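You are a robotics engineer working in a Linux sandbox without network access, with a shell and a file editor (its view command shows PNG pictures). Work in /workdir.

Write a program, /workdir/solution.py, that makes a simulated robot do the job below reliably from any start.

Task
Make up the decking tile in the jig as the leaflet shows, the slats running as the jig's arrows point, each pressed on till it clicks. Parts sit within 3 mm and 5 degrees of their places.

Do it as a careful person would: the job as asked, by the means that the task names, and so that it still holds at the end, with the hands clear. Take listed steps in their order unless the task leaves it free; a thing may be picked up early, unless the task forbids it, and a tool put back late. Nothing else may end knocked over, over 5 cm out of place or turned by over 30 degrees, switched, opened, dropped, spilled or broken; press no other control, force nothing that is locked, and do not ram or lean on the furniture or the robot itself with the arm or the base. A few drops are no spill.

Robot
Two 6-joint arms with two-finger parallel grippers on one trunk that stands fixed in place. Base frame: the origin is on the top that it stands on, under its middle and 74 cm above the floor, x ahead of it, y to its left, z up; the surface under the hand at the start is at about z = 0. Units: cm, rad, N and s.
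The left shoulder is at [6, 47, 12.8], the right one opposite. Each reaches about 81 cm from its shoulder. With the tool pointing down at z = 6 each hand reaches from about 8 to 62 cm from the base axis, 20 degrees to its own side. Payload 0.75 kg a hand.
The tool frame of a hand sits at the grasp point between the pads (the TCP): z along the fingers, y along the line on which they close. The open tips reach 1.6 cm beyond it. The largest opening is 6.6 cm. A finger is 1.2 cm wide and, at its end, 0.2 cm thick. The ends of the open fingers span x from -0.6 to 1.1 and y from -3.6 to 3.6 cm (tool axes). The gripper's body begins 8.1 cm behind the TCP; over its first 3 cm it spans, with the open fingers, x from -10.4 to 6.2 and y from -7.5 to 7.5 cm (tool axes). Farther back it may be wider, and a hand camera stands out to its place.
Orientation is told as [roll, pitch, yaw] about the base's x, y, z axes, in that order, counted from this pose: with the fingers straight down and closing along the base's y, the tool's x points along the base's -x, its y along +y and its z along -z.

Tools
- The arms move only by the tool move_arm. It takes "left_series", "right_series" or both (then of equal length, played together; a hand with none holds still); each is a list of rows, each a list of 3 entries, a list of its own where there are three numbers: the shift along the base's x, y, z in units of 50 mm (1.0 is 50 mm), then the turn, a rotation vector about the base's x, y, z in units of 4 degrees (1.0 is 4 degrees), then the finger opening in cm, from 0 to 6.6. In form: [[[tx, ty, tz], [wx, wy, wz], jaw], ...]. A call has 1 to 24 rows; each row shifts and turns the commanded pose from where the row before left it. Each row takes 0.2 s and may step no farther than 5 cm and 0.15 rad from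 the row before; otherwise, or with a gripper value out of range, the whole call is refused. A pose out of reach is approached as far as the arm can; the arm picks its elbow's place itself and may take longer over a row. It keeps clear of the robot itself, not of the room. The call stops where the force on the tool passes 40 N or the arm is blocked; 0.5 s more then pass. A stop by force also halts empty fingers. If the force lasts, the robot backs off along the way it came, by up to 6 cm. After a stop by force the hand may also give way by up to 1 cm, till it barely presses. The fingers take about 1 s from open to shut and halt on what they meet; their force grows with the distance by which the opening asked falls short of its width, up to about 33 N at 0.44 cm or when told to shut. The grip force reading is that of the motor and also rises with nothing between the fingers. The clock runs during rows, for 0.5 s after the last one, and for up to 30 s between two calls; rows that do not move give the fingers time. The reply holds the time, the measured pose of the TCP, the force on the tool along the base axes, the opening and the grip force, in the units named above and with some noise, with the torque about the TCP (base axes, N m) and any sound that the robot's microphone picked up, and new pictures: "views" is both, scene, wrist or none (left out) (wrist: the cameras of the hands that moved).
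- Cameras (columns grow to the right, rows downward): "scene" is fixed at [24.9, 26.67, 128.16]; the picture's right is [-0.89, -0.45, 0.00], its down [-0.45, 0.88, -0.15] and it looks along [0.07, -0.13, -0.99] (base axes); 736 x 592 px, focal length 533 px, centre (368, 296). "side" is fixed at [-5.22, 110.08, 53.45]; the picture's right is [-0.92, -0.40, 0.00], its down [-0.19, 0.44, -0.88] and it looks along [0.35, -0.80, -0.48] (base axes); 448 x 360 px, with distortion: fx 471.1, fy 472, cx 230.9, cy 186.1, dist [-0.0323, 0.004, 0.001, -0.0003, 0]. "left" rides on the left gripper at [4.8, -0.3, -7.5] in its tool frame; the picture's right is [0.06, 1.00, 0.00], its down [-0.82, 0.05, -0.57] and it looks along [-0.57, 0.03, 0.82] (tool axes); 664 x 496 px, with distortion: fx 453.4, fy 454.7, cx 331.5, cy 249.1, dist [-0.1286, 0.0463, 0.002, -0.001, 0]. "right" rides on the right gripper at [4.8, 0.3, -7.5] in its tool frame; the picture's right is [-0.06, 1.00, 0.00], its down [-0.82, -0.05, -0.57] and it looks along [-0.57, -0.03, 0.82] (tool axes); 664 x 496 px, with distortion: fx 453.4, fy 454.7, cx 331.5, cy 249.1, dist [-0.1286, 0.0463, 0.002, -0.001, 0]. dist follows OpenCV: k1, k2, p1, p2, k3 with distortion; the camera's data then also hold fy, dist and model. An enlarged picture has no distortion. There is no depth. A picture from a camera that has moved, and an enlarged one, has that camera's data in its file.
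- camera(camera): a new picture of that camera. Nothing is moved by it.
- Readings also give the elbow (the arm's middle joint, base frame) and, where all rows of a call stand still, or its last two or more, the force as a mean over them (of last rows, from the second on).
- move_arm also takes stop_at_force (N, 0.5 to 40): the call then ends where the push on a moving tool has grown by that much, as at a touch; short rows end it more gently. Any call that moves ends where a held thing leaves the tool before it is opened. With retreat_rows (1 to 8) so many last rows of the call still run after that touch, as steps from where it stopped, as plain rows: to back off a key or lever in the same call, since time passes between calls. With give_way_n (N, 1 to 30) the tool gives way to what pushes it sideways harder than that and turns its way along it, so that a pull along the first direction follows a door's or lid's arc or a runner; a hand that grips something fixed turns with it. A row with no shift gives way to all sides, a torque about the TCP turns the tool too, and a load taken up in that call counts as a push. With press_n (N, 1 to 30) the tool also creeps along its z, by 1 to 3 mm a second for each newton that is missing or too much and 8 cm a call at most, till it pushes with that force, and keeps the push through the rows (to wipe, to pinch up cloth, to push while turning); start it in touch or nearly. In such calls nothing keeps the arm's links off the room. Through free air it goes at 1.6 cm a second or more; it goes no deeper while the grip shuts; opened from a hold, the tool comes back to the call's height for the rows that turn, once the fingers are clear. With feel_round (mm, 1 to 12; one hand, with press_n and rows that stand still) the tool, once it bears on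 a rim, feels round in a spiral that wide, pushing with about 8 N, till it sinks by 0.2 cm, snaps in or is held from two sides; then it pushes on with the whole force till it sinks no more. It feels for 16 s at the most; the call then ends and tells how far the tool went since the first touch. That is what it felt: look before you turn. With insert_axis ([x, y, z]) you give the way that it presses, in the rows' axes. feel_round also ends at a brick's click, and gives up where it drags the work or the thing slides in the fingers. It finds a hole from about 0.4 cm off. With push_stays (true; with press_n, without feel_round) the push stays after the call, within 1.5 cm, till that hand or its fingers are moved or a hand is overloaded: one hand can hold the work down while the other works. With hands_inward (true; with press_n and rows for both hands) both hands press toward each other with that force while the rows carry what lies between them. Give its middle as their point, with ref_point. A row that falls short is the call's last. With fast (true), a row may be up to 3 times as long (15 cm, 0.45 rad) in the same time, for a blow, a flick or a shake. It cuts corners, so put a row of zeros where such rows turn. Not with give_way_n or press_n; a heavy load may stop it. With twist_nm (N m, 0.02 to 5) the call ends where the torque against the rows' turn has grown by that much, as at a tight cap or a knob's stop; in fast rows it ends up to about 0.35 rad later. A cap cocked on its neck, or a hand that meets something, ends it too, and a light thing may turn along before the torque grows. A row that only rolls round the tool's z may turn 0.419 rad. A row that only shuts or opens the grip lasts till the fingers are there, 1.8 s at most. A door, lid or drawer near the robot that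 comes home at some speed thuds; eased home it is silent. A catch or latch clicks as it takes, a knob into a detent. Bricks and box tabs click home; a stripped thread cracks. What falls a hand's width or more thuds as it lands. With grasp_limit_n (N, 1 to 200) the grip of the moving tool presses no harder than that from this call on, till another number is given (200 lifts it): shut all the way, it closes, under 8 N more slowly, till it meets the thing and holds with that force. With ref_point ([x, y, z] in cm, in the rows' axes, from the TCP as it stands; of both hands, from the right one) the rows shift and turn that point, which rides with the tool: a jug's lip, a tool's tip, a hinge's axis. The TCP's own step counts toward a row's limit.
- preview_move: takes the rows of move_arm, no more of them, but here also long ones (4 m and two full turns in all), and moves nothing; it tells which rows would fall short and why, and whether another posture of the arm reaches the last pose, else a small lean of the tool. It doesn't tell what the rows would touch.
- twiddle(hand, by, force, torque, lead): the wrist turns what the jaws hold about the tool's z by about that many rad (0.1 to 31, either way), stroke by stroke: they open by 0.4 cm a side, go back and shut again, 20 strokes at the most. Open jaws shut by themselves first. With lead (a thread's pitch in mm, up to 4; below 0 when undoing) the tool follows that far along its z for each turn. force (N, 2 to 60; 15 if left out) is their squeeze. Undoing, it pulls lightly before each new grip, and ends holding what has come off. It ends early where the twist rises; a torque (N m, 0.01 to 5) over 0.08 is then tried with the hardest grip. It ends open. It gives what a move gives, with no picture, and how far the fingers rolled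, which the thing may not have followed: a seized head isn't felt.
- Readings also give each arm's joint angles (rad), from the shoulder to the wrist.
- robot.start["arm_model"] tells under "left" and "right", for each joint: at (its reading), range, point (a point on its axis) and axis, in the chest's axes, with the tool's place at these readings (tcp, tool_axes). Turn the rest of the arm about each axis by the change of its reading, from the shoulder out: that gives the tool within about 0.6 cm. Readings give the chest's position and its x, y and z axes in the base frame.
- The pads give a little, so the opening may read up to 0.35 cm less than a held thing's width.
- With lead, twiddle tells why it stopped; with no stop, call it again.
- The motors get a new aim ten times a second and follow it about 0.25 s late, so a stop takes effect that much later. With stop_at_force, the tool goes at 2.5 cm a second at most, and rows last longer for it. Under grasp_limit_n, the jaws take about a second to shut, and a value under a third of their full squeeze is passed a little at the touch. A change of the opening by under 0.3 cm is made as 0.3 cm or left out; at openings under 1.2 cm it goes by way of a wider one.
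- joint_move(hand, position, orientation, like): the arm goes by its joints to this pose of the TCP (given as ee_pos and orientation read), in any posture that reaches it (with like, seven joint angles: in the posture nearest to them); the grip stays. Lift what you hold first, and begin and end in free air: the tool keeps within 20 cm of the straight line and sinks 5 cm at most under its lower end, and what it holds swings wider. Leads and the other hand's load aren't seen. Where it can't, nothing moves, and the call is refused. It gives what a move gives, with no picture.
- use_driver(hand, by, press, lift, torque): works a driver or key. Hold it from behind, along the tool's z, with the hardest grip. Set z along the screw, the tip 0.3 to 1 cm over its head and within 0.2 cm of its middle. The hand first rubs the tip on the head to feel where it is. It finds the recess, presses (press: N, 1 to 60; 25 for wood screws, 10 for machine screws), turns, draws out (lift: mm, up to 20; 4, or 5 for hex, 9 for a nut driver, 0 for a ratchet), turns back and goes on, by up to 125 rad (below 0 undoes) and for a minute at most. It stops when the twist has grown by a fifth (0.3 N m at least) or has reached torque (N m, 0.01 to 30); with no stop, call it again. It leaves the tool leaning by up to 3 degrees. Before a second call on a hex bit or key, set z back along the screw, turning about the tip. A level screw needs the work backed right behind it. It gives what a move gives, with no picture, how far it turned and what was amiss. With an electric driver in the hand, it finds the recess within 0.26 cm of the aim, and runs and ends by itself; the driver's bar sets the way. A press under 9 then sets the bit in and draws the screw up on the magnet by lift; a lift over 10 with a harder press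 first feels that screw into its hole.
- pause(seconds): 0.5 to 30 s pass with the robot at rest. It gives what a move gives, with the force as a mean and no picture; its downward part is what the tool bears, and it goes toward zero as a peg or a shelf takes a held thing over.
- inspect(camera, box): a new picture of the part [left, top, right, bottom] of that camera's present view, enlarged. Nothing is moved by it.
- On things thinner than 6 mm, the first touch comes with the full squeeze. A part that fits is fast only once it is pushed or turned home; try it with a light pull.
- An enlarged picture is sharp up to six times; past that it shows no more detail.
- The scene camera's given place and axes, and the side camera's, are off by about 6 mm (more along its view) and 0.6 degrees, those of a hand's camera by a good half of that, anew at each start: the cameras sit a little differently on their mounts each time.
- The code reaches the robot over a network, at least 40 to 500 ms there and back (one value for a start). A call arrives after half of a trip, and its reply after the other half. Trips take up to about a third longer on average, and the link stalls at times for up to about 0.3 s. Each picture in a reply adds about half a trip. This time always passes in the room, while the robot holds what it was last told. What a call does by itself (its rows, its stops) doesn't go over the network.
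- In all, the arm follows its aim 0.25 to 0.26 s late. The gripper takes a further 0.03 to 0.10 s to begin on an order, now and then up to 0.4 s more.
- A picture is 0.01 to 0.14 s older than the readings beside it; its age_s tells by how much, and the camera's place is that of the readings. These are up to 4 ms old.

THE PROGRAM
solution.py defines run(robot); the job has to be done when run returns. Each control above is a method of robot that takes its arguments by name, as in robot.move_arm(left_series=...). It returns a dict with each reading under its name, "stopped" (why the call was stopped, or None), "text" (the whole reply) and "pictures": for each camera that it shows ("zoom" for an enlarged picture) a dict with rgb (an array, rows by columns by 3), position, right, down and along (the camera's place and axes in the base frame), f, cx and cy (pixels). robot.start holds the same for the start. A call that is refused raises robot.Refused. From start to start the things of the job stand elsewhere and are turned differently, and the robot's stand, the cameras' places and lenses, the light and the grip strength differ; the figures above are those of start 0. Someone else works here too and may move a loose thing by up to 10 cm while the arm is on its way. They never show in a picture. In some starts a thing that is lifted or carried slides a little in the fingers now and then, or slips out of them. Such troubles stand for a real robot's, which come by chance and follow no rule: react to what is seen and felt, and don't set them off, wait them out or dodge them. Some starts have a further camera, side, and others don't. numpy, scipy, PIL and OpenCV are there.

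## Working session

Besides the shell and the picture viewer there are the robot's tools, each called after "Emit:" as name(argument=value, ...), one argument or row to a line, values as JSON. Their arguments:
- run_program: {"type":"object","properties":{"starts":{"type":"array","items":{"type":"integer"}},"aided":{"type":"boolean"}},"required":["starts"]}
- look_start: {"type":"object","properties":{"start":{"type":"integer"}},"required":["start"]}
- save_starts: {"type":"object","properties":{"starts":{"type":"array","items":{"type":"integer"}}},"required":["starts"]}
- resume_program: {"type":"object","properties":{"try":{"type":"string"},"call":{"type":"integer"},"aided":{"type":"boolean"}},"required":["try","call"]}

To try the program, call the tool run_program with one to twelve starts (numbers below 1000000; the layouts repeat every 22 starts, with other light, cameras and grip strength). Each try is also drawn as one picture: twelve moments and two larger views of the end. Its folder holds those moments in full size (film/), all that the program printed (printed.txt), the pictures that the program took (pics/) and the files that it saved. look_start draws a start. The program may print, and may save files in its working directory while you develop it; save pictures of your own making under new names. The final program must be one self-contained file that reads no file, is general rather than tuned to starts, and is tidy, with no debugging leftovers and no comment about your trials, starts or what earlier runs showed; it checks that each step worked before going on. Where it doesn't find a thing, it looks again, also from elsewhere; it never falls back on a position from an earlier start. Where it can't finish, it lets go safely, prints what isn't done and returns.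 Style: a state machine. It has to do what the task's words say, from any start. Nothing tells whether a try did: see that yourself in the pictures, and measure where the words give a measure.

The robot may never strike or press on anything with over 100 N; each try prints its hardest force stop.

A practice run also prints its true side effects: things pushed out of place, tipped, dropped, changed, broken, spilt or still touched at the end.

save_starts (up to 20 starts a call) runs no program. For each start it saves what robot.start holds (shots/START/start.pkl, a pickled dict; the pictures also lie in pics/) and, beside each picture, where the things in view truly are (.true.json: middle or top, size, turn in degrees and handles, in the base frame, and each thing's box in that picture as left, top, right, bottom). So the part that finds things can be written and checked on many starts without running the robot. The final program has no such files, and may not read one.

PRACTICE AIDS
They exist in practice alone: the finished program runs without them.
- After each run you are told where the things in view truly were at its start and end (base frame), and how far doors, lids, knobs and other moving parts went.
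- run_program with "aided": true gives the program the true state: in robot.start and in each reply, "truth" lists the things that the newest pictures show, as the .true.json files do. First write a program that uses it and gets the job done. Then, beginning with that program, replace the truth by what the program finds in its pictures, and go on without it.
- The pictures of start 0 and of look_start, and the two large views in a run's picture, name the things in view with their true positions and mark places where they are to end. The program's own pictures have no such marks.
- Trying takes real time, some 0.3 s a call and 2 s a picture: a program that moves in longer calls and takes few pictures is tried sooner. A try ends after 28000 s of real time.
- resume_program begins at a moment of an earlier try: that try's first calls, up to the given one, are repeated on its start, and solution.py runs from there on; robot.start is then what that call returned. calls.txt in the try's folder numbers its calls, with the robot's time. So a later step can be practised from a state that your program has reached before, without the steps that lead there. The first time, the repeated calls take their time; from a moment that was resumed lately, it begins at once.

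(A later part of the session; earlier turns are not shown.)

```bash
cd /workdir && cat src/30_vision.py && cat dev/hooks.py && cat dev/lib.py dev/dev.sh dev/brief.sh
```

```text
# ---------------------------------------------------------------- pictures and model fitting

def hue_of(tone):
    """Red, green and blue less their mean: nothing for what is grey or black."""
    return np.square(tone) - np.square(tone).mean(-1, keepdims=True)


class View:
    """A picture with its lens."""

    def __init__(self, picture):
        self.rgb = picture['rgb'].astype(np.float32)
        self.size = np.array(self.rgb.shape[1::-1])
        self.focal = np.array([picture['f'], picture.get('fy', picture['f'])])
        self.centre = np.array([picture['cx'], picture['cy']])
        self.lens = np.array(picture.get('dist', np.zeros(5)), float)
        u, _, v = np.linalg.svd(np.array([picture[k] for k in ('right', 'down', 'along')]).T)
        self.given_pose = frame(u @ v, picture['position'])
        self.tone = cv2.GaussianBlur(np.sqrt(self.rgb + 12), (0, 0), 0.8)
        self.masks = np.zeros((0, 6, 4))  # solids in the way, in the camera's frame

    def project(self, points):
        flat = np.clip(points[..., :2] / np.maximum(points[..., 2:], 1e-3), -1.5, 1.5)
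        x, y = flat[..., 0], flat[..., 1]
        r = x * x + y * y
        k1, k2, p1, p2, k3 = self.lens
        gain = 1 + r * (k1 + r * (k2 + r * k3))
        bent = np.stack([x * gain + 2 * p1 * x * y + p2 * (r + 2 * x * x),
                         y * gain + p1 * (r + 2 * y * y) + 2 * p2 * x * y], -1)
        return bent * self.focal + self.centre

    def shows(self, points, solids):
        """Which points (camera frame) are in the picture and behind none of the solids."""
        pixels = self.project(points)
        seen = (points[:, 2] > 2) & (pixels > 4).all(1) & (pixels < self.size - 5).all(1)
        seen[seen] = ~hidden(points[seen], solids)
        return seen

    def ground(self, values, camera, xs, ys, z):
        """An image of this view, resampled on a level grid at height z; NaN where it isn't seen."""
        grid = np.stack(np.broadcast_arrays(xs[:, None], ys, z), -1)
        points = apply(inverse(camera), grid).astype('f4')
        pixels = self.project(points).astype('f4')
        pixels[points[..., 2] < 2] = -9
        if len(self.masks):
            pixels[hidden(points.reshape(-1, 3), self.masks).reshape(points.shape[:2])] = -9
        return cv2.remap(values, pixels, None, cv2.INTER_LINEAR, borderValue=np.nan)

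    def sweep(self, image, camera, marks, judge, area, z, cell, yaws):
        """The level poses within area (x0, x1, y0, y1) that score best, as (score, pose).

        marks are groups of points, and judge scores a group from the image's values there.
        """
        pad = int(np.linalg.norm(marks[..., :2], axis=-1).max() / cell) + 2
        xs, ys = (np.arange(a / cell - pad, b / cell + pad) * cell for a, b in (area[:2], area[2:]))
        heights = np.round(marks[..., 2], 2)
        layers = {height: self.ground(image, camera, xs, ys, z + height) for height in np.unique(heights)}
        rows, columns = len(xs) - 2 * pad, len(ys) - 2 * pad
        scores = np.zeros((len(yaws), rows, columns), 'f4')
        for score, yaw in zip(scores, yaws):
            cells = np.rint((marks @ rot_z(yaw).T)[..., :2] / cell).astype(int) + pad
            for mark, levels in zip(cells, heights):
                score += judge(*(layers[height][i:i + rows, j:j + columns] for (i, j), height in zip(mark, levels)))
        scores = (scores * 2 + np.roll(scores, 1, 0) + np.roll(scores, -1, 0)) / (4 * len(marks))
        best = cv2.GaussianBlur(scores.max(0), (0, 0), 0.6)
        peaks = np.argwhere((best == cv2.dilate(best, np.ones((7, 7)))) & (best > 0.1))
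        found = [(scores[:, i, j].max(), level(xs[i + pad], ys[j + pad], z, yaws[scores[:, i, j].argmax()]))
                 for i, j in peaks]
        return sorted(found, key=lambda item: -item[0])

    def outlines(self, camera, shape, area, z, cell=0.4, yaws=None):
        """Where the shape stands out from what is round it."""
        def contrast(inside, above, below):
            return cv2.patchNaNs(np.clip(inside - np.fmin(above, below), -1, 1), 0.2)

        tint = cv2.GaussianBlur(np.log(self.rgb + 6) @ shape.tint, (0, 0), 0.7)
        return self.sweep(tint, camera, shape.probes, contrast, area, z, cell, shape.yaws() if yaws is None else yaws)

    def contrast(self, shape, T):
        """How much the shape stands out at T (camera frame): from 1 down to -1, where it is rather a gap."""
        probes = apply(T, shape.probes[:, :2])
        seen = self.shows(probes.reshape(-1, 3), self.masks).reshape(-1, 2).all(1)
        columns, rows = np.moveaxis(self.project(probes[seen]).astype(int), -1, 0)
        inside, outside = (2 * np.log(self.tone[rows, columns]) @ shape.tint).T
        return np.clip(inside - outside, -1, 1).sum() / max(seen.sum(), 1)

    def arrivals(self, earlier, tone, camera, shape, area, z):
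        """Where the shape covers what has taken on this tone since an earlier view, and little of another tone."""
        changed = np.clip(np.linalg.norm(self.tone - earlier.tone, axis=-1) - 0.4, 0, 1)
        vivid = np.linalg.norm(hue_of(tone))
        unlike = np.hypot(np.linalg.norm(hue_of(self.tone) - hue_of(tone), axis=-1) / (12 + 0.35 * vivid),
                          (self.tone - tone).mean(2) / (1.7 + 0.025 * vivid))
        unlike = np.minimum(unlike / 1.6, 1).astype('f4')
        return self.sweep(changed * (1 - unlike) - 0.5 * unlike ** 3, camera, shape.face()[:, None],
                          lambda value: cv2.patchNaNs(value.copy(), 0), area, z, 0.4, shape.yaws())

    def shows_hole(self, camera):
        """Whether a slat has a pin hole in its upper face; camera is in the slat's frame.

        A hole has a sharp rim all round, which a knot has not.
        """
        brightness, cell = np.log(self.tone.mean(2)), 0.07
        steps, turns = np.arange(-12, 13) * cell, np.arange(16) * np.pi / 8
        for x in (-PIN_SPAN, PIN_SPAN):
            patch = self.ground(brightness, camera, x + steps, steps, SLAT[2])
            outside, inside = (np.array([patch[i:i + 9, j:j + 9] for i, j in
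                                         8 + np.rint(radius / cell * np.c_[np.cos(turns), np.sin(turns)]).astype(int)])
                               for radius in (0.56, 0.35))
            if (np.mean(outside - inside > 0.25, 0) > 0.7).any():
                return True
        return False

    def tone_at(self, points):
        """The typical tone at these points (camera frame)."""
        columns, rows = np.clip(self.project(points).astype(int), 0, self.size - 1).T
        return np.median(self.tone[rows, columns], 0) if len(points) else np.zeros(3)

    def steps_across(self, pixels, normals, hues, reach):
        """The clearest colour steps on a line across each edge point: offsets and strengths.

        Where a hue is given, only those count that have it on their inner side.
        """
        offsets = np.arange(-reach - 2, reach + 5)
        tangents = normals[:, ::-1] * (-1, 1)
        strip = 0
        for along in np.linspace(-3, 3, 5):
            grid = (pixels + along * tangents)[:, None] + offsets[:, None] * normals[:, None]
            strip = strip + cv2.remap(self.tone, grid.astype('f4'), None, cv2.INTER_LINEAR,
                                      borderMode=cv2.BORDER_REPLICATE) / 5
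        change = strip[:, 2:-2] - strip[:, :-4]
        step = np.sqrt(change.mean(2) ** 2 + 2 * change.var(2))
        a, b, c = step[:, :-2], step[:, 1:-1], step[:, 2:]
        place = offsets[2:-4] + 0.5 * (a - c) / np.minimum(a - 2 * b + c, -1e-6)
        strength = np.where((b >= a) & (b > c), np.tanh(np.maximum(b - 0.1, 0) / 0.45), 0)
        likeness = (np.einsum('nkc,nc->nk', hue_of(strip[:, 6:]), hues) + 80) / (np.square(hues).sum(1)[:, None] + 80)
        strength *= np.clip((likeness - 0.2) / 0.25, 0, 1)
        best = np.argsort(-strength, 1)[:, :3 + reach // 4]
        return np.take_along_axis(place, best, 1), np.take_along_axis(strength, best, 1)


class Belief:
    """The joint covariance of all that is estimated: arms, cameras, the jig and the parts."""

    def __init__(self):
        self.cov = np.zeros((0, 0))
        self.members = []

    def enrol(self, member, cov):
        index = len(self.cov) + np.arange(len(cov))
        self.cov = np.pad(self.cov, (0, len(cov)))
        self.reset(index, cov)
        self.members.append(member)
        return index

    def reset(self, index, cov):
        self.fade(index, 0)
        self.loosen(index, cov)

    def fade(self, index, keep):
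        self.cov[index] *= keep
        self.cov[:, index] *= keep

    def loosen(self, index, cov):
        self.cov[np.ix_(index, index)] += cov

    def correct(self, step):
        for member in self.members:
            if step[member.index].any():
                member.correct(step[member.index])

    def save(self):
        return self.cov.copy(), [member.state.copy() for member in self.members]

    def restore(self, saved):
        self.cov = saved[0].copy()
        for member, state in zip(self.members, saved[1]):
            member.state = state.copy()


class Body:
    """A rigid thing. Its state is its pose: in the base frame, or in the tool frame of its holder."""

    def __init__(self, belief, shape, pose, cov):
        self.belief, self.shape = belief, shape
        self.state, self.holder = pose, None
        self.index = belief.enrol(self, cov)

    @property
    def pose(self):
        return self.holder.tool() @ self.state if self.holder else self.state

    def put(self, state, cov, holder=None):
        self.state, self.holder = state, holder
        self.belief.reset(self.index, cov)

    def correct(self, step):
        self.state = nudge(self.state, step)

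    def solids(self):
        return move_solids(self.pose, self.shape.solids)


class FixedCamera(Body):
    def camera(self):
        return self.state


class Edges:
    """The visible edge points of some bodies, and how they move across their edges with the state."""

    def __init__(self, view, eye, bodies, others):
        to_camera = inverse(eye.camera())
        solids = np.concatenate(
            [view.masks] + [move_solids(to_camera, body.solids()) for body in bodies + others])
        eye_rates = self.rates(eye, bodies)
        first_edge = bodies[0].pose[:3, :3] @ bodies[0].shape.directions[0]
        columns = []
        for number, body in enumerate(bodies):
            T, shape = to_camera @ body.pose, body.shape
            seen = view.shows(apply(T, shape.points), solids)
            points = shape.points[seen]
            pixels = view.project(apply(T, points))
            flow = np.stack([view.project(apply(T, points + 1e-3 * axis)) - pixels
                             for axis in np.eye(3)], -1) / 1e-3
            tangents = np.einsum('nik,nk->ni', flow, shape.directions[seen])
            scale = np.linalg.norm(tangents, axis=1) + 1e-9
            normals = tangents[:, ::-1] * (1, -1) / scale[:, None]
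            across = np.einsum('ni,nik->nk', normals, flow)
            own = np.c_[across, np.cross(points, across)]
            rates = np.zeros((len(points), len(body.belief.cov)))
            rates[:, body.index] = own
            rates[:, eye.index] = own @ eye_rates[number]
            share = np.minimum(scale * shape.length[seen] / 8, 1)
            crowd = np.bincount(shape.edge[seen], share)[shape.edge[seen]]
            lengthwise = np.abs(shape.directions[seen] @ body.pose[:3, :3].T @ first_edge) > 0.7
            face = apply(T, shape.probes[:, 0])
            hues = np.outer(shape.edge[seen] < shape.outline, hue_of(view.tone_at(face[view.shows(face, solids)])))
            columns.append((pixels, normals, hues, rates, share, share / (0.5 + 0.12 * crowd), lengthwise))
        self.pixels, self.normals, self.hues, self.rates, self.share, self.weight, self.lengthwise = (
            np.concatenate(column) for column in zip(*columns))

    @staticmethod
    def rates(eye, bodies):
        """For each body, how its pose before the camera changes with the eye's state."""
        def poses():
            to_camera = inverse(eye.camera())
            return [to_camera @ body.pose for body in bodies]

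        state, before, columns = eye.state.copy(), poses(), []
        for step in 1e-4 * np.eye(len(eye.index)):
            eye.correct(step)
            columns.append([difference(a, b) / 1e-4 for a, b in zip(before, poses())])
            eye.state = state.copy()
        return np.transpose(columns, (1, 2, 0))


def nearest_steps(places, strengths, expected, width):
    """For each expected offset, the step that suits it best and how well."""
    fit = strengths * np.exp(-0.5 * np.square((places - expected[..., None]) / width))
    best = fit.argmax(-1)
    return places[np.arange(len(places)), best], fit.max(-1)


def search(view, edges, cov, tries=2500):
    """The likeliest state step, sought from many guesses across the whole uncertainty."""
    values, vectors = np.linalg.eigh(cov)
    root = vectors * np.sqrt(np.maximum(values, 0))
    pick = slice(None, None, 1 + len(edges.share) // 450)
    share, motion = edges.share[pick], edges.rates[pick] @ root
    _, sizes, modes = np.linalg.svd(motion / np.sqrt(len(share)), full_matrices=False)
    modes = modes[:max(1, min(12, (sizes > 0.15).sum()))]
    motion = motion @ modes.T
    doubt = np.sqrt(np.square(motion).sum(1).mean())
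    reach = int(np.clip(3.2 * doubt + 5, 8, 110))
    places, strengths = view.steps_across(edges.pixels[pick], edges.normals[pick], edges.hues[pick], reach)
    rng = np.random.default_rng(len(share))
    guesses = rng.normal(size=(tries, len(modes))) * rng.uniform(0.3, 1.4, (tries, 1))
    guesses[0] = 0
    rows, grid = np.arange(len(share)), np.arange(-reach, reach + 1.0)[:, None]
    widths = np.geomspace(np.clip(doubt / 3, 2.5, 9), 1.3, 5)
    for width, keep in zip(widths, (250, 120, 60, 30, 15)):
        target, fit = nearest_steps(places, strengths, np.repeat(grid, len(share), 1), width)
        for stage in range(4):
            cell = np.clip(np.rint(guesses @ motion.T).astype(int), -reach, reach) + reach
            score = (fit[cell, rows] * share).sum(1) - 0.6 * np.square(guesses).sum(1)
            order = np.argsort(-score)[:keep]
            guesses, cell = guesses[order], cell[order]
            if stage < 3:
                pull = (fit[cell, rows] * share / (2 * width ** 2))[..., None] * motion
                normal = pull.transpose(0, 2, 1) @ motion + np.eye(len(modes))
                guesses = np.linalg.solve(normal, pull.transpose(0, 2, 1) @ target[cell, rows][..., None])[..., 0]
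    return root @ modes.T @ guesses[0]


def fit(view, eye, bodies, others, seek):
    """Update the belief from the edges of the bodies; others only hide them. seek begins with a search.

    Returns the share of the edges that was found, lengthwise or crosswise, whichever is less.
    """
    belief = bodies[0].belief
    total = np.zeros(len(belief.cov))
    for narrowing in (1, 0.08) if seek else ():
        edges = Edges(view, eye, bodies, others)
        if len(edges.share) < 8:
            return 0.0
        step = search(view, edges, narrowing * belief.cov)
        belief.correct(step)
        total += step
    for widths in ((3, 2.2, 1.6), (1.5, 1.2, 1.2)):
        edges = Edges(view, eye, bodies, others)
        if len(edges.share) < 8:
            return 0.0
        places, strengths = view.steps_across(edges.pixels, edges.normals, edges.hues, 8)
        step = np.zeros(len(total))
        for width in widths:
            target, match = nearest_steps(places, strengths, edges.rates @ step, width)
            pull = edges.rates.T * (match * edges.weight)
            information = pull @ edges.rates
            cov = np.linalg.solve(np.eye(len(total)) + belief.cov @ information, belief.cov)
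            step = cov @ (pull @ target + information @ total) - total
        belief.correct(step)
        total += step
    belief.cov = (cov + cov.T) / 2
    found = np.bincount(edges.lengthwise, np.minimum(match / 0.5, 1) * edges.share, 2)
    return (found / np.maximum(np.bincount(edges.lengthwise, edges.share, 2), 2)).min()
"""development wrapper: logs to log.txt, overlays ovNNN.jpg, checkpoints ckCALL.pkl (before SURVEY/PLAN)"""
import os; os.environ['OMP_NUM_THREADS']=os.environ['OPENBLAS_NUM_THREADS']='1'
import lib, traceback
from lib import *
cv2.setNumThreads(1)
LOG=open('log.txt','w'); N={'ov':0,'call':0}
def log(*a): print(*a,file=LOG,flush=True)
class Rec:
    def __init__(s,robot,n=0): s._r=robot; s.n=n; s.start=robot.start; s.Refused=robot.Refused; s.last={}
    def __getattr__(s,name):
        f=getattr(s._r,name)
        def call(**k):
            t=time.time(); r=f(**k); s.n+=1; s.last=r; N['call']+=time.time()-t
            odd=[l for l in r.get('text','').splitlines() if l.startswith('heard') or 'reach' in l or 'went since' in l]
            if odd or r.get('stopped'): log('    #%d'%s.n,(r.get('stopped') or '').replace('; the commanded pose is now the measured one',''),*odd)
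            return r
        return call
def name(w,b): return b.kind.name.split()[0]+str(w.parts.index(b))+('' if b.kind is b.kind.upright else 'BACK' if b.kind is b.kind.upright.on_back else 'SIDE') if b in w.parts else 'jig' if b is w.jig else 'leaf' if b is w.leaflet else 'fing'
_fit=lib.fit
def fit_(view,eye,bodies,others,seek):
    w=N['job'].world; T0=inverse(eye.camera())@bodies[0].pose
    r=_fit(view,eye,bodies,others,seek); d=mm(difference(T0,inverse(eye.camera())@bodies[0].pose))
    if (eye is not w.camera or r<.65) and not N.get('quiet'):
        N['ov']+=1; cv2.imwrite('ov%03d.jpg'%N['ov'],overlay(view,eye,bodies,others)[...,::-1])
        log('    ov%d #%d'%(N['ov'],w.robot.n),'scene' if eye is w.camera else '',name(w,bodies[0]),'' if seek else 'tight','%.2f'%r,fmt(d))
    return r
lib.fit=fit_
_settle=Arm.settle
def settle(s,T,part,tol,*a):
    n=s.robot.n; m=_settle(s,T,part,tol,*a); log('    settle %.1f in %d'%(m,s.robot.n-n),fmt(mm(difference(T,s.tool()@part)))); return m
Arm.settle=settle
_grip=Arm.grip
def grip(s,o,**k):
    j=N['job']
    if j.part is not None and j.part.status=='held' and o>0: log('    release at',inhand(j),truly(j),'F',s.reply[s.side+'_wrist_force'],'held',s.opening,*(['mat',fmt(mm(difference(j.place.base.place.pose,j.place.base.pose))[[0,1,5]])] if j.place and j.place.base is not j.world.jig else []))
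    r=_grip(s,o,**k); log('    grip',o,'->',s.opening); return r
Arm.grip=grip
_push=Arm.push_down
def push(s,*a,**k):
    j=N['job']; r=_push(s,*a,**k)
    if j.part.status=='held': log('    felt to',inhand(j),s.clicked)
    else: log('    pressed',a[0],fmt(10*apply(inverse(j.place.pose)@s.tool(),TIP)),s.reply[s.side+'_wrist_force'],s.clicked)
    return r
Arm.push_down=push
def inhand(j):
    if j.place is None and j.spot is None: return ''
    D=j.goal(); f=rot_z(heading(j.arm.tool()@frame(DOWN))); d=difference(D,j.part.pose); R=f.T@D[:3,:3]
    return fmt(mm(np.r_[R@d[:3],R@d[3:]]))
def truly(j):
    e=true_error(j)
    return '' if e is None else 'TRUE'+fmt(e)
_line_up=Job.line_up
def line_up(s,h,slack):
    return _line_up(s,h,slack)
Job.line_up=line_up
_check=Job.check
def check(s):
    return _check(s)
Job.check=check
_gr=Job.grip
def jgrip(s):
    N['pick']=s.robot.n; return _gr(s)
Job.grip=jgrip
def keep(j,name,h): save_state(j.robot,(j,h),name)
_under=World.place_under
def under(s,part):
    r=_under(s,part)
    if N['state'] is State.CHECK: log('    lies',inhand(N['job']),truly(N['job']),'OK' if r else 'NOT')
    return r
World.place_under=under
_stroke=Pusher.stroke
def stroke(s,*a):
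    r=_stroke(s,*a); pose=s.pose
    log('  >> push',fmt(show(pose)),*([r[0].side,'pitch',pitch(r[1]),'yaw',round(np.degrees(heading(r[1]@frame(DOWN)))),'from',fmt(apply(r[1],TIP)),'to',fmt(apply(r[2],TIP))] if r else ['NONE']))
    return r
Pusher.stroke=stroke
_poises=World.poises
def poises(s,*a):
    N['quiet']=1; r=list(_poises(s,*a)); N['quiet']=0
    log('    poises',*['%.2f%s'%(m,'S' if k is k.upright.on_side else '')+fmt(show(p)) for m,k,p in sorted(r,key=lambda t:-t[0])[:3]])
    if max(t[0] for t in r)<.8: save_state(s.robot,(N['job'],a[0]),'po%d.pkl'%s.robot.n)
    return r
World.poises=poises
_carry=Job.carry
def carry(j):
    rng=N['rng']; p,a=j.part,j.arm
    if rng.random()>=N['drop']*(1 if p.kind in (PALE,DARK) else .5) or p.kind is not p.kind.upright or N.get('last') is p: return _carry(j)
    N['last']=p; g=inverse(p.state); w=j.world
    pose=j.planner.deliver(a,g,p.pose,0)[0][1]; hull=np.vstack([BODY_HULL,finger_hull(4),apply(p.state,p.kind.underside)])
    st=w.terrain().route(a,raised(pose,p.kind.hover)@g,hull)
    if not st: return _carry(j)
    d=np.array([np.abs((a.tool(q)@p.state)[:2,3]-w.jig.pose[:2,3]).max() for q in st]); k=rng.choice(len(st),p=(lambda x:x/x.sum())(np.where(d<19,1,.25)))
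    a.travel(st[:k+1]); roll=0
    if p.kind in (PALE,DARK) and rng.random()<N['roll']:
        roll=rng.choice([-1,1])*rng.uniform(.7,1.2); T=raised(p.pose,2.5)@frame(rot_x(roll))@g
        if np.isfinite(w.terrain().strain(a,T[None],0)[0]): a.line(raised(a.tool(),2.5)); a.travel([a.joints(T)])
        else: roll=0
    log('  >> DROP',name(w,p),fmt(show(p.pose))); a.grip(6.6); a.line(backed_off(a.tool(),3))
    return j.dropped()
Job.carry=carry
def pitch(G): return round(np.degrees(np.arccos(-G[2,2])))*(1 if G[2,0]>0 else -1)
def run(robot,resume=None,stop=None,first=None,odd=2,drop=0,roll=.5):
    N.update(drop=drop,roll=roll,rng=np.random.default_rng(sum(map(ord,os.getcwd()))))
    R=Rec(robot); t0=time.time()
    if resume: job,state,R.n=load_state(R,resume); state=State[first or state]
    else: job,state=Job(R),State.FIND_JIG
    N['job']=job; w=job.world
    while state is not State.DONE:
        if state in (State.SURVEY,State.PLAN):
            for a in w.arms: a.reply={**a.reply,'pictures':{}}
            save_state(R,(job,state.name,R.n),'ck%d%s.pkl'%(R.n,state.name[0]))
            if (stop and stop(job,state)) or odd<=0: break
        log(state.name,'#%d t=%d call=%d sim=%d'%(R.n,time.time()-t0,N['call'],max(a.reply['time_s'] for a in w.arms)))
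        before=N['state']=state
        try: state=job.step(state)
        except Exception: log(traceback.format_exc()); raise
        if before is State.CALIBRATE: log('  jig',show(w.jig.pose),*['\n  '+a.side+fmt(a.state[:12]*1e3)+fmt(mm(a.state[18:])) for a in w.arms])
        if before is State.SURVEY and w.having('lost'): log('  LOST',[name(w,p) for p in w.having('lost')])
        if before is State.PLAN and state is State.APPROACH:
            G=job.part.kind.grips[job.number]; log('  ==',name(w,job.part),fmt(show(job.part.pose)),job.arm.side,'pitch',pitch(G),'off',fmt(apply(G,TIP)),'PERCHED' if job.part.perched else '')
        if before is State.GRIP and state is State.CARRY: log('    in hand',fmt(mm(difference(inverse(job.part.kind.grips[job.number]),job.part.state@job.turn))))
        if before is State.CARRY and state.name in ('SEAT','SET_DOWN'): log('    to',fmt(show(job.goal())))
        if (before.name,state.name) in {('APPROACH','SURVEY'),('GRIP','SURVEY'),('CARRY','SURVEY'),('SEAT','SURVEY'),('CHECK','PLAN'),('PRESS','PLAN'),('GRIP','PLAN')} or state.name in ('SEARCH','PUT_BACK') or (before.name in('CHECK','SET_DOWN') and job.part.status=='lost'):
            log('  !!',before.name,'->',state.name); print('!!',before.name,state.name,R.n); odd-=1
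    print('moves',job.moves,'calls',R.n,'real',int(time.time()-t0))
import glob,sys,pickle,time,os
for _f in sorted(glob.glob('/workdir/src/*.py')): exec(compile(open(_f).read(),_f,'exec'))
np.set_printoptions(precision=2,suppress=True,linewidth=200)
def overlay(view,eye,bodies,others=(),g=.65):
    im=(255*(view.rgb/255.)**g).astype('u1'); e=Edges(view,eye,list(bodies),list(others))
    if len(e.pixels):
        pl,st=view.steps_across(e.pixels,e.normals,e.hues,8); _,m=nearest_steps(pl,st,np.zeros(len(pl)),1.2)
        for u,k in zip(e.pixels,m): cv2.circle(im,(int(u[0]*8),int(u[1]*8)),8,(0,255,0) if k>.25 else (255,0,255),-1,cv2.LINE_AA,3)
    return im
def montage(ims,nc,sc,name='/workdir/tmp/a.png'):
    ims=[cv2.resize(i,(int(664*sc),int(496*sc)),interpolation=cv2.INTER_AREA) for i in ims]
    while len(ims)%nc: ims.append(ims[0]*0)
    cv2.imwrite(name,np.vstack([np.hstack(ims[k:k+nc]) for k in range(0,len(ims),nc)])[...,::-1])
ARROWS={(1,1):0,(-1,-1):0,(1,-1):np.pi/2,(-1,1):np.pi/2}
def mm(d): return np.round(np.r_[d[:3]*10,np.degrees(d[3:])],1)
def show(T): return np.round(np.r_[T[:3,3],np.degrees([heading(T),lean(T)])],2)
def fmt(a): return '['+' '.join('%g'%x for x in np.round(a,1)+0.)+']'
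def save_state(robot,obj,name):
    class P(pickle.Pickler):
        def persistent_id(s,o):
            if o is robot: return 'robot'
            if isinstance(o,Kind): return o.name+('' if o is o.upright else '/on_back' if o is o.upright.on_back else '/on_side')
            if isinstance(o,Planner): return 'planner'
    with open(name,'wb') as f: P(f).dump(obj)
def load_state(robot,name):
    class U(pickle.Unpickler):
        def persistent_load(s,i): return {'robot':robot,'planner':None,**{k.name:k for k in KINDS},**{k.name+'/'+v:getattr(k,v) for k in (PALE,DARK) for v in ('on_back','on_side')}}[i]
    return U(open(name,'rb')).load()

NAMES={'joiner':'corner joiner','mat':'tile mat','pale slat':'pale slat','dark slat':'dark slat'}
def true_pose(truth,body):
    k=body.kind; c=apply(body.pose,(0,0,1.1 if k is MAT else .9)); c=[(np.linalg.norm(t['centre']-c),t) for t in truth if t['name']==NAMES[k.name]]
    if not c: return None
    d,t=min(c,key=lambda o:o[0])
    if d>2.5: return None
    yaw=heading(body.pose)+wrap(np.radians(t['yaw'])-heading(body.pose),2*np.pi/k.shape.symmetry)
    return level(*t['centre'][:2],t['centre'][2]-(1.1 if k is MAT else .9),yaw)
def true_error(j):
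    tr=j.arm.reply.get('truth')
    if not tr or j.place is None or j.place.base is j.world.jig: return None
    if isinstance(tr,dict): tr=tr['things']
    A,B=true_pose(tr,j.place.base),true_pose(tr,j.part)
    if A is None or B is None: return None
    D=A@j.place.offset@j.turn; d=difference(D,B); R=rot_z(heading(j.arm.tool()@frame(DOWN))).T@D[:3,:3]
    return np.r_[10*R@d[:3],np.degrees(d[5])]
#!/bin/bash
# usage: dev.sh "kwargs for hooks.run"
printf "import sys; sys.path.insert(0,'/workdir/dev')\nimport hooks\ndef run(robot): hooks.run(robot, $1)\n" > /workdir/solution.py
#!/bin/bash
grep -E "==|>>|release|lies|pressed|felt|!!|to \[|LOST|Trace|Error|stop|reach" /workdir/runs/$1/log.txt | cut -c1-170
```

```bash
cd /workdir && dev/brief.sh 035_start81 | head -120; ls runs/035_start81 | head -150 | tr '\n' ' '
```

```text
  == joiner0 [64.2 40.9 0 33.8 0] left pitch 10 off [0 0 0.2] 
    to [37.8 9.6 0.9 -0.5 0.2]
    release at [0.2 0.6 8.2 0.2 -0.1 -0.3]  F [4.9, -5.8, -2.4] held 4.92
    lies [0.5 0.3 0.7 -0.1 -0.1 -0.2]  OK
  == mat1 [49.3 55.3 0 175.9 0] left pitch 0 off [0 0 0.3] 
  >> DROP mat1 [49.2 27.2 3.8 178.6 0.4]
    release at [-178.9 110.1 29.5 -0.1 0.4 179.1]  F [-7.2, 3.0, -0.6] held 1.29
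  !! CARRY -> SURVEY
  == mat1 [53.6 27.8 0 174.4 0] left pitch 0 off [0 0 0.3] 
  !! APPROACH -> SURVEY
  == mat1 [53.6 27.8 0 174.4 0] left pitch 10 off [0 0 0.4] 
  !! APPROACH -> SURVEY
  == mat1 [53.6 27.8 0 174.3 0] left pitch -10 off [0 0 0.4] 
  !! APPROACH -> SURVEY
  == mat1 [53.6 27.8 0 174.4 0] left pitch 0 off [0 -1.5 0.3] 
  !! APPROACH -> SURVEY
  >> push [53.6 27.8 0 174.5 0] NONE
  == mat1 [53.6 27.8 0 174.4 0] left pitch 0 off [0 0 0.3] 
  !! APPROACH -> SURVEY
  == mat1 [53.6 27.8 0 174.4 0] left pitch 10 off [0 0 0.4] 
  !! APPROACH -> SURVEY
  == mat1 [53.6 27.8 0 174.3 0] left pitch -10 off [0 0 0.4] 
  !! APPROACH -> SURVEY
  == mat1 [53.6 27.8 0 174.3 0] left pitch 0 off [0 -1.5 0.3] 
  !! APPROACH -> SURVEY
  >> push [53.6 27.8 0 174.3 0] NONE
  == mat1 [53.6 27.8 0 174.1 0] left pitch 0 off [0 0 0.3] 
  !! APPROACH -> SURVEY
  == mat1 [53.6 27.8 0 174.6 0] left pitch 10 off [0 0 0.4] 
  !! APPROACH -> SURVEY
  == mat1 [53.6 27.8 0 174.4 0] left pitch -10 off [0 0 0.4] 
  !! APPROACH -> SURVEY
  == mat1 [53.6 27.8 0 174.5 0] left pitch 0 off [0 -1.5 0.3] 
  !! APPROACH -> SURVEY
  >> push [53.6 27.8 0 174.4 0] NONE
  == mat1 [53.6 27.8 0 174.3 0] left pitch 0 off [0 0 0.3] 
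  !! APPROACH -> SURVEY
  == mat1 [53.6 27.8 0 174.3 0] left pitch 10 off [0 0 0.4] 
  !! APPROACH -> SURVEY
  == mat1 [53.6 27.8 0 174.3 0] left pitch -10 off [0 0 0.4] 
  !! APPROACH -> SURVEY
  == mat1 [53.6 27.8 0 174.4 0] left pitch 0 off [0 -1.5 0.3] 
  !! APPROACH -> SURVEY
  >> push [53.6 27.8 0 174.5 0] NONE
  == mat1 [53.6 27.8 0 174.2 0] left pitch 0 off [0 0 0.3] 
  !! APPROACH -> SURVEY
  == mat1 [53.6 27.8 0 174.3 0] left pitch 10 off [0 0 0.4] 
  !! APPROACH -> SURVEY
  == mat1 [53.6 27.8 0 174.5 0] left pitch -10 off [0 0 0.4] 
  !! APPROACH -> SURVEY
  == mat1 [53.6 27.8 0 174.5 0] left pitch 0 off [0 -1.5 0.3] 
  !! APPROACH -> SURVEY
  >> push [53.6 27.8 0 174.4 0] NONE
  == mat1 [53.6 27.8 0 174.2 0] left pitch 0 off [0 0 0.3] 
  !! APPROACH -> SURVEY
  == mat1 [53.6 27.8 0 174.4 0] left pitch 10 off [0 0 0.4] 
  !! APPROACH -> SURVEY
  == mat1 [53.6 27.8 0 174.3 0] left pitch -10 off [0 0 0.4] 
  !! APPROACH -> SURVEY
  == mat1 [53.6 27.8 0 174.1 0] left pitch 0 off [0 -1.5 0.3] 
  !! APPROACH -> SURVEY
  >> push [53.6 27.8 0 174.4 0] NONE
calls.txt ck100P.pkl ck100S.pkl ck101P.pkl ck103S.pkl ck106P.pkl ck108S.pkl ck111P.pkl ck113S.pkl ck116P.pkl ck118S.pkl ck121P.pkl ck121S.pkl ck122P.pkl ck124S.pkl ck127P.pkl ck129S.pkl ck132P.pkl ck134S.pkl ck137P.pkl ck139S.pkl ck142P.pkl ck142S.pkl ck143P.pkl ck145S.pkl ck148P.pkl ck150S.pkl ck153P.pkl ck155S.pkl ck158P.pkl ck160S.pkl ck163P.pkl ck163S.pkl ck164P.pkl ck166S.pkl ck169P.pkl ck171S.pkl ck174P.pkl ck176S.pkl ck179P.pkl ck181S.pkl ck184P.pkl ck26S.pkl ck27P.pkl ck42S.pkl ck45P.pkl ck56S.pkl ck59P.pkl ck61S.pkl ck64P.pkl ck66S.pkl ck69P.pkl ck71S.pkl ck74P.pkl ck76S.pkl ck79P.pkl ck79S.pkl ck80P.pkl ck82S.pkl ck85P.pkl ck87S.pkl ck90P.pkl ck92S.pkl ck95P.pkl ck97S.pkl film film.png log.txt ov001.jpg ov002.jpg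 ov003.jpg ov004.jpg ov005.jpg ov006.jpg ov007.jpg ov008.jpg ov009.jpg ov010.jpg ov011.jpg ov012.jpg ov013.jpg ov014.jpg ov015.jpg ov016.jpg ov017.jpg ov018.jpg ov019.jpg ov020.jpg ov021.jpg ov022.jpg ov023.jpg ov024.jpg ov025.jpg ov026.jpg ov027.jpg ov028.jpg ov029.jpg ov030.jpg ov031.jpg ov032.jpg ov033.jpg ov034.jpg ov035.jpg ov036.jpg ov037.jpg ov038.jpg ov039.jpg ov040.jpg ov041.jpg ov042.jpg ov043.jpg ov044.jpg ov045.jpg ov046.jpg ov047.jpg ov048.jpg ov049.jpg ov050.jpg ov051.jpg ov052.jpg ov053.jpg ov054.jpg ov055.jpg ov056.jpg ov057.jpg ov058.jpg ov059.jpg ov060.jpg ov061.jpg ov062.jpg ov063.jpg ov064.jpg ov065.jpg ov066.jpg ov067.jpg ov068.jpg ov069.jpg ov070.jpg ov071.jpg ov072.jpg ov073.jpg ov074.jpg ov075.jpg ov076.jpg pics po103.pkl po108.pkl po113.pkl po118.pkl po124.pkl 
```

```bash
cd /workdir && ls runs/035_start81/pics | head -60 | tr '\n' ' '; sed -n '/^SURVEY #56/,/^SURVEY #66/p' runs/035_start81/log.txt | cut -c1-200; cat src/20_shapes.py
```

```text
000_left.json 000_left.png 000_right.json 000_right.png 000_scene.json 000_scene.png 000_side.json 000_side.png 007_scene.json 007_scene.png 009_left.json 009_left.png 014_left.json 014_left.png 016_left.json 016_left.png 018_left.json 018_left.png 021_left.json 021_left.png 029_right.json 029_right.png 031_right.json 031_right.png 033_right.json 033_right.png 035_right.json 035_right.png 037_right.json 037_right.png 041_scene.json 041_scene.png 042_scene.json 042_scene.png 045_left.json 045_left.png 051_left.json 051_left.png 053_left.json 053_left.png 055_left.json 055_left.png 060_left.json 060_left.png 065_scene.json 065_scene.png 067_left.json 067_left.png 072_left.json 072_left.png 082_scene.json 082_scene.png 084_left.json 084_left.png 089_scene.json 089_scene.png 091_left.json 091_left.png 095_scene.json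 095_scene.png SURVEY #56 t=234 call=224 sim=179
    ov28 #59 scene mat1  0.37 [-1.8 14 0 0 0 0.7]
PLAN #59 t=243 call=232 sim=187
  == mat1 [53.6 27.8 0 174.4 0] left pitch 0 off [0 0 0.3] 
APPROACH #59 t=243 call=232 sim=187
    ov29 #61  mat1  0.21 [7.6 1.9 0 0 0 -1.3]
    poises 0.00[53.6 27.8 0 174.4 0] -0.02[53.6 27.8 1.4 174.4 12.6] -0.02[53.6 27.8 1.4 174.4 12.6]
  !! APPROACH -> SURVEY
SURVEY #61 t=259 call=243 sim=198
    ov30 #64 scene mat1  0.38 [-2.5 6 0 0 0 0.4]
PLAN #64 t=272 call=255 sim=210
  == mat1 [53.6 27.8 0 174.4 0] left pitch 10 off [0 0 0.4] 
APPROACH #64 t=272 call=255 sim=210
    ov31 #66  mat1  0.15 [-6 7.4 0 0 0.2 -3.3]
    poises 0.00[53.6 27.8 0 174.4 0] -0.02[53.6 27.8 1.4 174.4 12.6] -0.02[53.6 27.8 1.4 174.4 12.6]
  !! APPROACH -> SURVEY
SURVEY #66 t=292 call=270 sim=220

# ---------------------------------------------------------------- the parts and the hand

SLAT = np.array([12.0, 3.6, 1.8])
SLAT_PITCH = 4.1
MAT_HALF, MAT_THICK, MAT_CENTRE = 6.2, 1.4, 6.28
PIN_SPAN, PIN_HEIGHT, SLAT_SEAT = 4.25, 0.8, 1.5
BAR_WIDTH = 1.4
JOINER_HALF, JOINER_THICK, JOINER_HEIGHT = 2.5, 0.4, 1.8
JIG_HALF, JIG_FLOOR, RIM_HEIGHT, POCKET_DEPTH = 13.8, 1.4, 1.0, 0.5
ARROW_CENTRE = 7.23
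TIP = np.array([0.34, 0.0, 1.6])  # between the fingertips, in the tool frame
TIP_HALF = 0.5
FULL_OPEN = 6.6
CORNERS = list(itertools.product((-1, 1), repeat=2))


class Shape:
    """A thing's model: points along its edges, solids for the room that it takes, and probes.

    A probe is a point just inside the outline and two just outside it, at the top and the foot.
    tint weighs log red, green and blue so that the inside exceeds the outside by 1 or more.
    symmetry is how often the thing looks the same in a full turn.
    The first so many edges (outline) run anticlockwise round a face of one colour.
    """

    def __init__(self, step, tint=(0, 0, 0), symmetry=1, outline=0):
        self.step, self.tint, self.symmetry, self.outline = step, np.array(tint, 'f4'), symmetry, outline
        self.probes = np.zeros((0, 3, 3))
        self.points, self.directions = np.zeros((0, 3)), np.zeros((0, 3))
        self.edge, self.length = np.zeros(0, int), np.zeros(0)
        self.solids = np.zeros((0, 6, 4))

    def add(self, points, directions, length):
        count = len(points)
        self.edge = np.r_[self.edge, np.full(count, self.edge.max(initial=-1) + 1)]
        self.points = np.vstack([self.points, points])
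        self.directions = np.vstack([self.directions, directions])
        self.length = np.r_[self.length, np.full(count, length / count)]

    def line(self, a, b, trim=0.15):
        a, b = np.array(a, float), np.array(b, float)
        direction = (b - a) / np.linalg.norm(b - a)
        length = np.linalg.norm(b - a) - 2 * trim
        count = max(1, round(length / self.step))
        along = trim + (np.arange(count) + 0.5) / count * length
        self.add(a + along[:, None] * direction, np.tile(direction, (count, 1)), length)

    def loop(self, corners):
        for a, b in zip(corners, corners[1:] + corners[:1]):
            self.line(a, b)

    def rectangle(self, x0, x1, y0, y1, z):
        self.loop([(x0, y0, z), (x1, y0, z), (x1, y1, z), (x0, y1, z)])

    def circle(self, x, y, z, radius, count=10):
        a = (np.arange(count) + 0.5) * 2 * np.pi / count
        ring = np.c_[np.cos(a), np.sin(a), np.zeros(count)]
        self.add(radius * ring + (x, y, z), ring @ rot_z(np.pi / 2).T, 2 * np.pi * radius)

    def probe(self, x0, x1, y0, y1, top, counts, inset, foot=0.0):
        """Probes round a rectangle; with a negative inset it is a hole."""
        corners = np.array([(x0, y0), (x1, y0), (x1, y1), (x0, y1)], float)
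        for a, b, count in zip(corners, np.roll(corners, -1, 0), counts * 2):
            out = inset * np.array([b[1] - a[1], a[0] - b[0]]) / np.linalg.norm(b - a)
            for t in (np.arange(count) + 1) / (count + 1):
                p = a + t * (b - a)
                self.probes = np.r_[self.probes, [[(*p - out, top), (*p + out, top), (*p + out, foot)]]]

    def solid(self, planes, T=np.eye(4)):
        self.solids = np.concatenate([self.solids, move_solids(T, planes[None])])

    def yaws(self):
        return np.arange(0, 2 * np.pi / self.symmetry - 0.01, np.pi / 36)

    def face(self):
        """Points all over the upper face."""
        steps = np.arange(-10, 11) * 0.58
        grid = np.array([(x, y, self.probes[0, 0, 2] - 0.05) for x in steps for y in steps])
        return grid[clearance(grid, self.solids) < 0]

    def joined(self, other, T):
        """A copy with another shape fixed to it at T."""
        both = Shape(self.step)
        both.points = np.vstack([self.points, apply(T, other.points)])
        both.directions = np.vstack([self.directions, other.directions @ T[:3, :3].T])
        both.edge = np.r_[self.edge, other.edge + self.edge.max(initial=-1) + 1]
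        both.length = np.r_[self.length, other.length]
        both.solids = np.concatenate([self.solids, move_solids(T, other.solids)])
        return both


def slat_shape(tint, size=SLAT):
    """Origin in the middle of the underside, x along the slat. Its edges are rounded."""
    shape = Shape(0.3, tint, 2, 4)
    x, y, z = size / (2, 2, 1) - 0.035
    shape.probe(-x, x, -y, y, z, (6, 4), 0.6)
    shape.rectangle(-x, x, -y, y, z)
    shape.rectangle(-x, x, -y, y, 0.035)
    for i, j in CORNERS:
        shape.line((i * x, j * y, 0), (i * x, j * y, z))
    shape.solid(box(-x, x, -y, y, 0.035, z))
    return shape


def mat_shape():
    """Origin in the middle of the underside, x the way its slats run, y along its bar."""
    shape = Shape(0.35, (-6, -1, 3), 2)
    a, bar, rail, end = MAT_HALF, BAR_WIDTH / 2 - 0.01, 3.61, 5.21
    shape.probe(-a, a, -a, a, MAT_THICK, (4, 4), 0.5)
    shape.probe(bar, rail, -end, end, MAT_THICK, (1, 4), -0.55)
    shape.probe(-rail, -bar, -end, end, MAT_THICK, (1, 4), -0.55)
    for z in (0, MAT_THICK):
        shape.rectangle(-a, a, -a, a, z)
        shape.rectangle(bar, rail, -end, end, z)
        shape.rectangle(-rail, -bar, -end, end, z)
    for i, j in CORNERS:
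        shape.circle(5.3 * i, 5.3 * j, MAT_THICK, 0.46)
    for limits in ((rail, a, -a, a), (-a, -rail, -a, a), (-a, a, end, a), (-a, a, -a, -end),
                   (-bar, bar, -a, a)):
        shape.solid(box(*limits, 0, MAT_THICK))
    for x, y in itertools.product((-PIN_SPAN, PIN_SPAN), (-SLAT_PITCH, 0, SLAT_PITCH)):
        shape.solid(box(x - 0.4, x + 0.4, y - 0.4, y + 0.4, MAT_THICK, MAT_THICK + PIN_HEIGHT))
    return shape


def joiner_shape():
    shape = Shape(0.2, (1.5, 0, -1.5), 4)
    a = JOINER_HALF - 0.02
    shape.probe(-a, a, -a, a, JOINER_THICK, (4, 4), 0.5)
    shape.rectangle(-a, a, -a, a, JOINER_THICK - 0.02)
    shape.rectangle(-a, a, -a, a, 0)
    shape.solid(box(-a, a, -a, a, 0, JOINER_THICK - 0.02))
    for i, j in CORNERS:
        x, y = 0.95 * i, 0.95 * j
        shape.circle(x, y, JOINER_HEIGHT, 0.2, 6)
        shape.solid(box(x - 0.35, x + 0.35, y - 0.35, y + 0.35, 0, JOINER_HEIGHT - 0.2))
    return shape


def jig_shape(arrows=None):
    """Origin in the middle of the floor. arrows: for each quarter, the heading of its arrow."""
    shape = Shape(0.45, (6, 2, -8), 4)
    wall, top, rim, pocket, mouth = 12.6, 13.0, JIG_HALF - 0.02, 2.58, 2.77
    shape.probe(-wall, wall, -wall, wall, 0, (8, 8), 0.7, RIM_HEIGHT)
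    shape.rectangle(-wall, wall, -wall, wall, 0)
    shape.rectangle(-pocket, pocket, -pocket, pocket, -0.26)
    for k in range(4):
        side = level(0, 0, 0, k * np.pi / 2)
        for x, z in ((wall, 0.56), (top, 0.98), (rim, 0.98)):
            shape.line(*apply(side, [(x, -12, z), (x, 12, z)]))
        for planes in (box(wall, rim, -rim, rim, -JIG_FLOOR, 0.56),
                       box(top, rim, -rim, rim, 0, 0.98),
                       box(pocket, top, -top, top, -JIG_FLOOR, -0.26),
                       box(mouth, top, -top, top, -JIG_FLOOR, 0)):
            shape.solid(planes, side)
    shape.solid(box(-16, 16, -1.1, 1.1, -JIG_FLOOR, 0.4 - JIG_FLOOR))  # the tabs that hold it to the table
    shape.step = 0.25
    for (i, j), yaw in (arrows or {}).items():
        for end in (0, np.pi):
            arrow = level(i * ARROW_CENTRE, j * ARROW_CENTRE, 0, yaw + end)
            shape.loop(list(apply(arrow, [(2.99, 0, 0), (1.81, 0.79, 0), (1.81, -0.79, 0)])))
    return shape


def leaflet_shape():
    """Origin in the middle of its foot; it leans back along x, with a prop behind."""
    shape = Shape(1.0, (2, 2, 2))
    width, height = 21.0, 29.7
    sheet = frame(rot_y(-np.radians(60)))
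    shape.loop(list(apply(sheet, [(0, -width, 0), (height, -width, 0), (height, width, 0), (0, width, 0)])))
    shape.probe(0, height, -width, width, 0, (7, 5), 0.7)
    shape.probes = apply(sheet, shape.probes)
    back = box(0, height / 2 + 1, -width, width, 0, height)
    back[1] = *sheet[:3, 2], -0.01
    shape.solid(back)
    return shape


def finger_shape(opening):
    """The outline of the fingers as the hand's camera sees it, in the tool frame."""
    shape = Shape(0.15)
    for side in (-1, 1):
        front = TIP + (TIP_HALF, side * opening / 2, 0)
        back = TIP + (-TIP_HALF, side * opening / 2, 0)
        outer = front + (0, side * 0.15, 0)
        shape.line(front, back, 0.1)
        shape.line(outer, outer + 2.5 * np.array([0.23, side * 0.375, -1]))
        shape.line(back, back + 3.5 * np.array([-0.281, side * 0.063, -1]))
    return shape


def finger_solids(opening, margin=0.12):
    """Solids round the fingers and their knuckles, in the tool frame."""
    solids = []
    for side in (-1, 1):
        inner = opening / 2
        solids.append([[0, 0, 1, TIP[2] + margin], [0, 0, -1, 7],
                       [1, 0, 0.23, TIP[0] + TIP_HALF + 0.23 * TIP[2] + margin],
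                       [-1, 0, 0.29, TIP_HALF - TIP[0] + 0.29 * TIP[2] + margin],
                       [0, -side, -0.06, margin - inner - 0.06 * TIP[2]],
                       [0, side, 0.38, inner + 0.17 + 0.38 * TIP[2] + margin]])
        solids.append(box(-2, 2.3, *sorted((side * (inner + 0.4), side * 9)), -7, -3.2))
    return np.array(solids, float)


def finger_hull(opening, levels=(0, 1, 2.2, 4)):
    """Points on the outside of the fingers, so far behind their tips, in the tool frame."""
    return np.array([TIP + (x, side * (opening / 2 + y), -back)
                     for back in levels for side in (-1, 1)
                     for x in (-TIP_HALF - 0.28 * back, TIP_HALF + 0.23 * back)
                     for y in (0, 0.17 + 0.375 * back)])


def body_hull():
    """Points on the outside of the gripper's body and its camera, in the tool frame."""
    xs, ys = np.linspace(-10.4, 6.2, 6), np.linspace(-7.5, 7.5, 5)
    face = [(x, y, -8.1) for x in xs for y in ys if x in xs[[0, -1]] or y in ys[[0, -1]]]
    back = [(x, y, -12) for x in xs[[0, -1]] for y in ys[::2]]
    camera = [(x, y, z) for x, z in ((3.1, -8.1), (6.5, -6.3), (7.8, -8.2)) for y in (-2.1, 0, 2.1)]
    knuckles = [(x, y, -4.5) for x in (-2, 2.3) for y in (-5.5, 5.5)]
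    return np.array(face + back + camera + knuckles)


def hand_pose(tip, yaw=0.0, pitch=0.0):
    """The tool with its fingertips at tip. At yaw 0 it closes along y and its camera looks along x;
    a negative pitch lays it back so that the fingers point that way too."""
    return frame(rot_z(yaw) @ rot_y(pitch) @ DOWN, tip) @ frame(origin=-TIP)


def hand_over(point, yaw, pitch):
    """The same, with the lowest edge of the fingertips at the height of the point."""
    return raised(hand_pose(point, yaw, pitch), TIP_HALF * abs(np.sin(pitch)))


class Kind:
    """One kind of part: its model and how it is gripped and let go.

    width is what the fingers grip, opening how far they open before and after.
    Heights are over its place: hover clears its neighbours, and ready what it is set down on.
    leeway is how far along x, y and z it may seem to be off and still lie in its place.
    """

    def __init__(self, name, shape, count, width, opening, squeeze, tip_height, yaw,
                 pitches, offsets, hover, ready, leeway):
        self.name, self.shape, self.count = name, shape, count
        self.width, self.opening, self.squeeze, self.tip_height = width, opening, squeeze, tip_height
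        self.hover, self.ready, self.leeway = hover, ready, leeway
        self.upright, self.on_back, self.on_side = self, None, None
        self.turns = np.array([level(0, 0, 0, 2 * np.pi * k / shape.symmetry) for k in range(shape.symmetry)])
        self.underside = shape.points[shape.points[:, 2] < 0.1][::6]
        grips = [(np.radians(pitch), side * offset) for pitch in pitches for offset in offsets
                 for side in (-1, 1) if side * pitch >= 0 and (offset or side * (pitch or 1) > 0)]
        self.grips = np.array([level(0, 0, 0, yaw) @ hand_over((offset, 0, tip_height), 0, pitch)
                               for pitch, offset in grips])
        self.awkward = np.array([0.3 * (pitch / 0.55) ** 2 + 0.05 * offset ** 2 for pitch, offset in grips])


class Upset(Kind):
    """A slat that lies the wrong way up. It is set on one edge at a free spot, so that it tips back.

    tipping is its pose as it is let go, from the one in which it is to land.
    """

    def __init__(self, upright, size, tipping, **handling):
        super().__init__(upright.name, slat_shape(upright.shape.tint, size), 0, size[1], size[1] + 1.7,
                         200, yaw=0, hover=1.5, ready=0, leeway=0, **handling)
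        self.upright, self.tipping = upright, tipping


def slat_kind(name, tint, count, tip_height, ready):
    kind = Kind(name, slat_shape(tint), count, width=SLAT[1], opening=5.0, squeeze=200, tip_height=tip_height,
                yaw=0, pitches=(20, 10, 0, -10, -20, -30, -38, -44), offsets=(0, 1.5, 3, 4.5),
                hover=2.7, ready=ready, leeway=(0.45, 0.4, 0.58))
    x, y, z = SLAT / (2, 2, 1)
    on_end = frame(rot_y(-np.radians(72)), (-x, 0, 0)) @ frame(rot_x(np.pi), (x, 0, z))
    on_edge = frame(rot_x(np.radians(52)), (0, -y, 0)) @ frame(rot_x(-np.pi / 2), (0, 0, z / 2))
    kind.on_back = Upset(kind, SLAT, on_end, tip_height=0.3, pitches=(0, -20, -30, -38, -44), offsets=(0, 3, 4))
    kind.on_side = Upset(kind, SLAT[[0, 2, 1]], on_edge, tip_height=2.5, pitches=(15, 0, -15, -30, -40), offsets=(0, 3))
    return kind


BODY_HULL = body_hull()
JOINER = Kind('joiner', joiner_shape(), 1, width=2 * JOINER_HALF, opening=6.4, squeeze=15,
              tip_height=0.08, yaw=0, pitches=(10, 0, -10, -20, -30), offsets=(0, 1),
              hover=3.0, ready=0.85, leeway=(0.3, 0.3, 0.4))
MAT = Kind('mat', mat_shape(), 4, width=BAR_WIDTH, opening=3.8, squeeze=200,
           tip_height=0.3, yaw=np.pi / 2, pitches=(20, 10, 0, -10, -20, -30, -38), offsets=(0, 1.5, 3),
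           hover=3.2, ready=1.7, leeway=(0.45, 0.45, 0.55))
PALE = slat_kind('pale slat', (-5, 9, -1), 4, tip_height=0.35, ready=0.8)
DARK = slat_kind('dark slat', (6, -5, -1.5), 8, tip_height=0.75, ready=1.15)  # let go just above its neighbours
KINDS = JOINER, MAT, PALE, DARK  # in the leaflet's order
```

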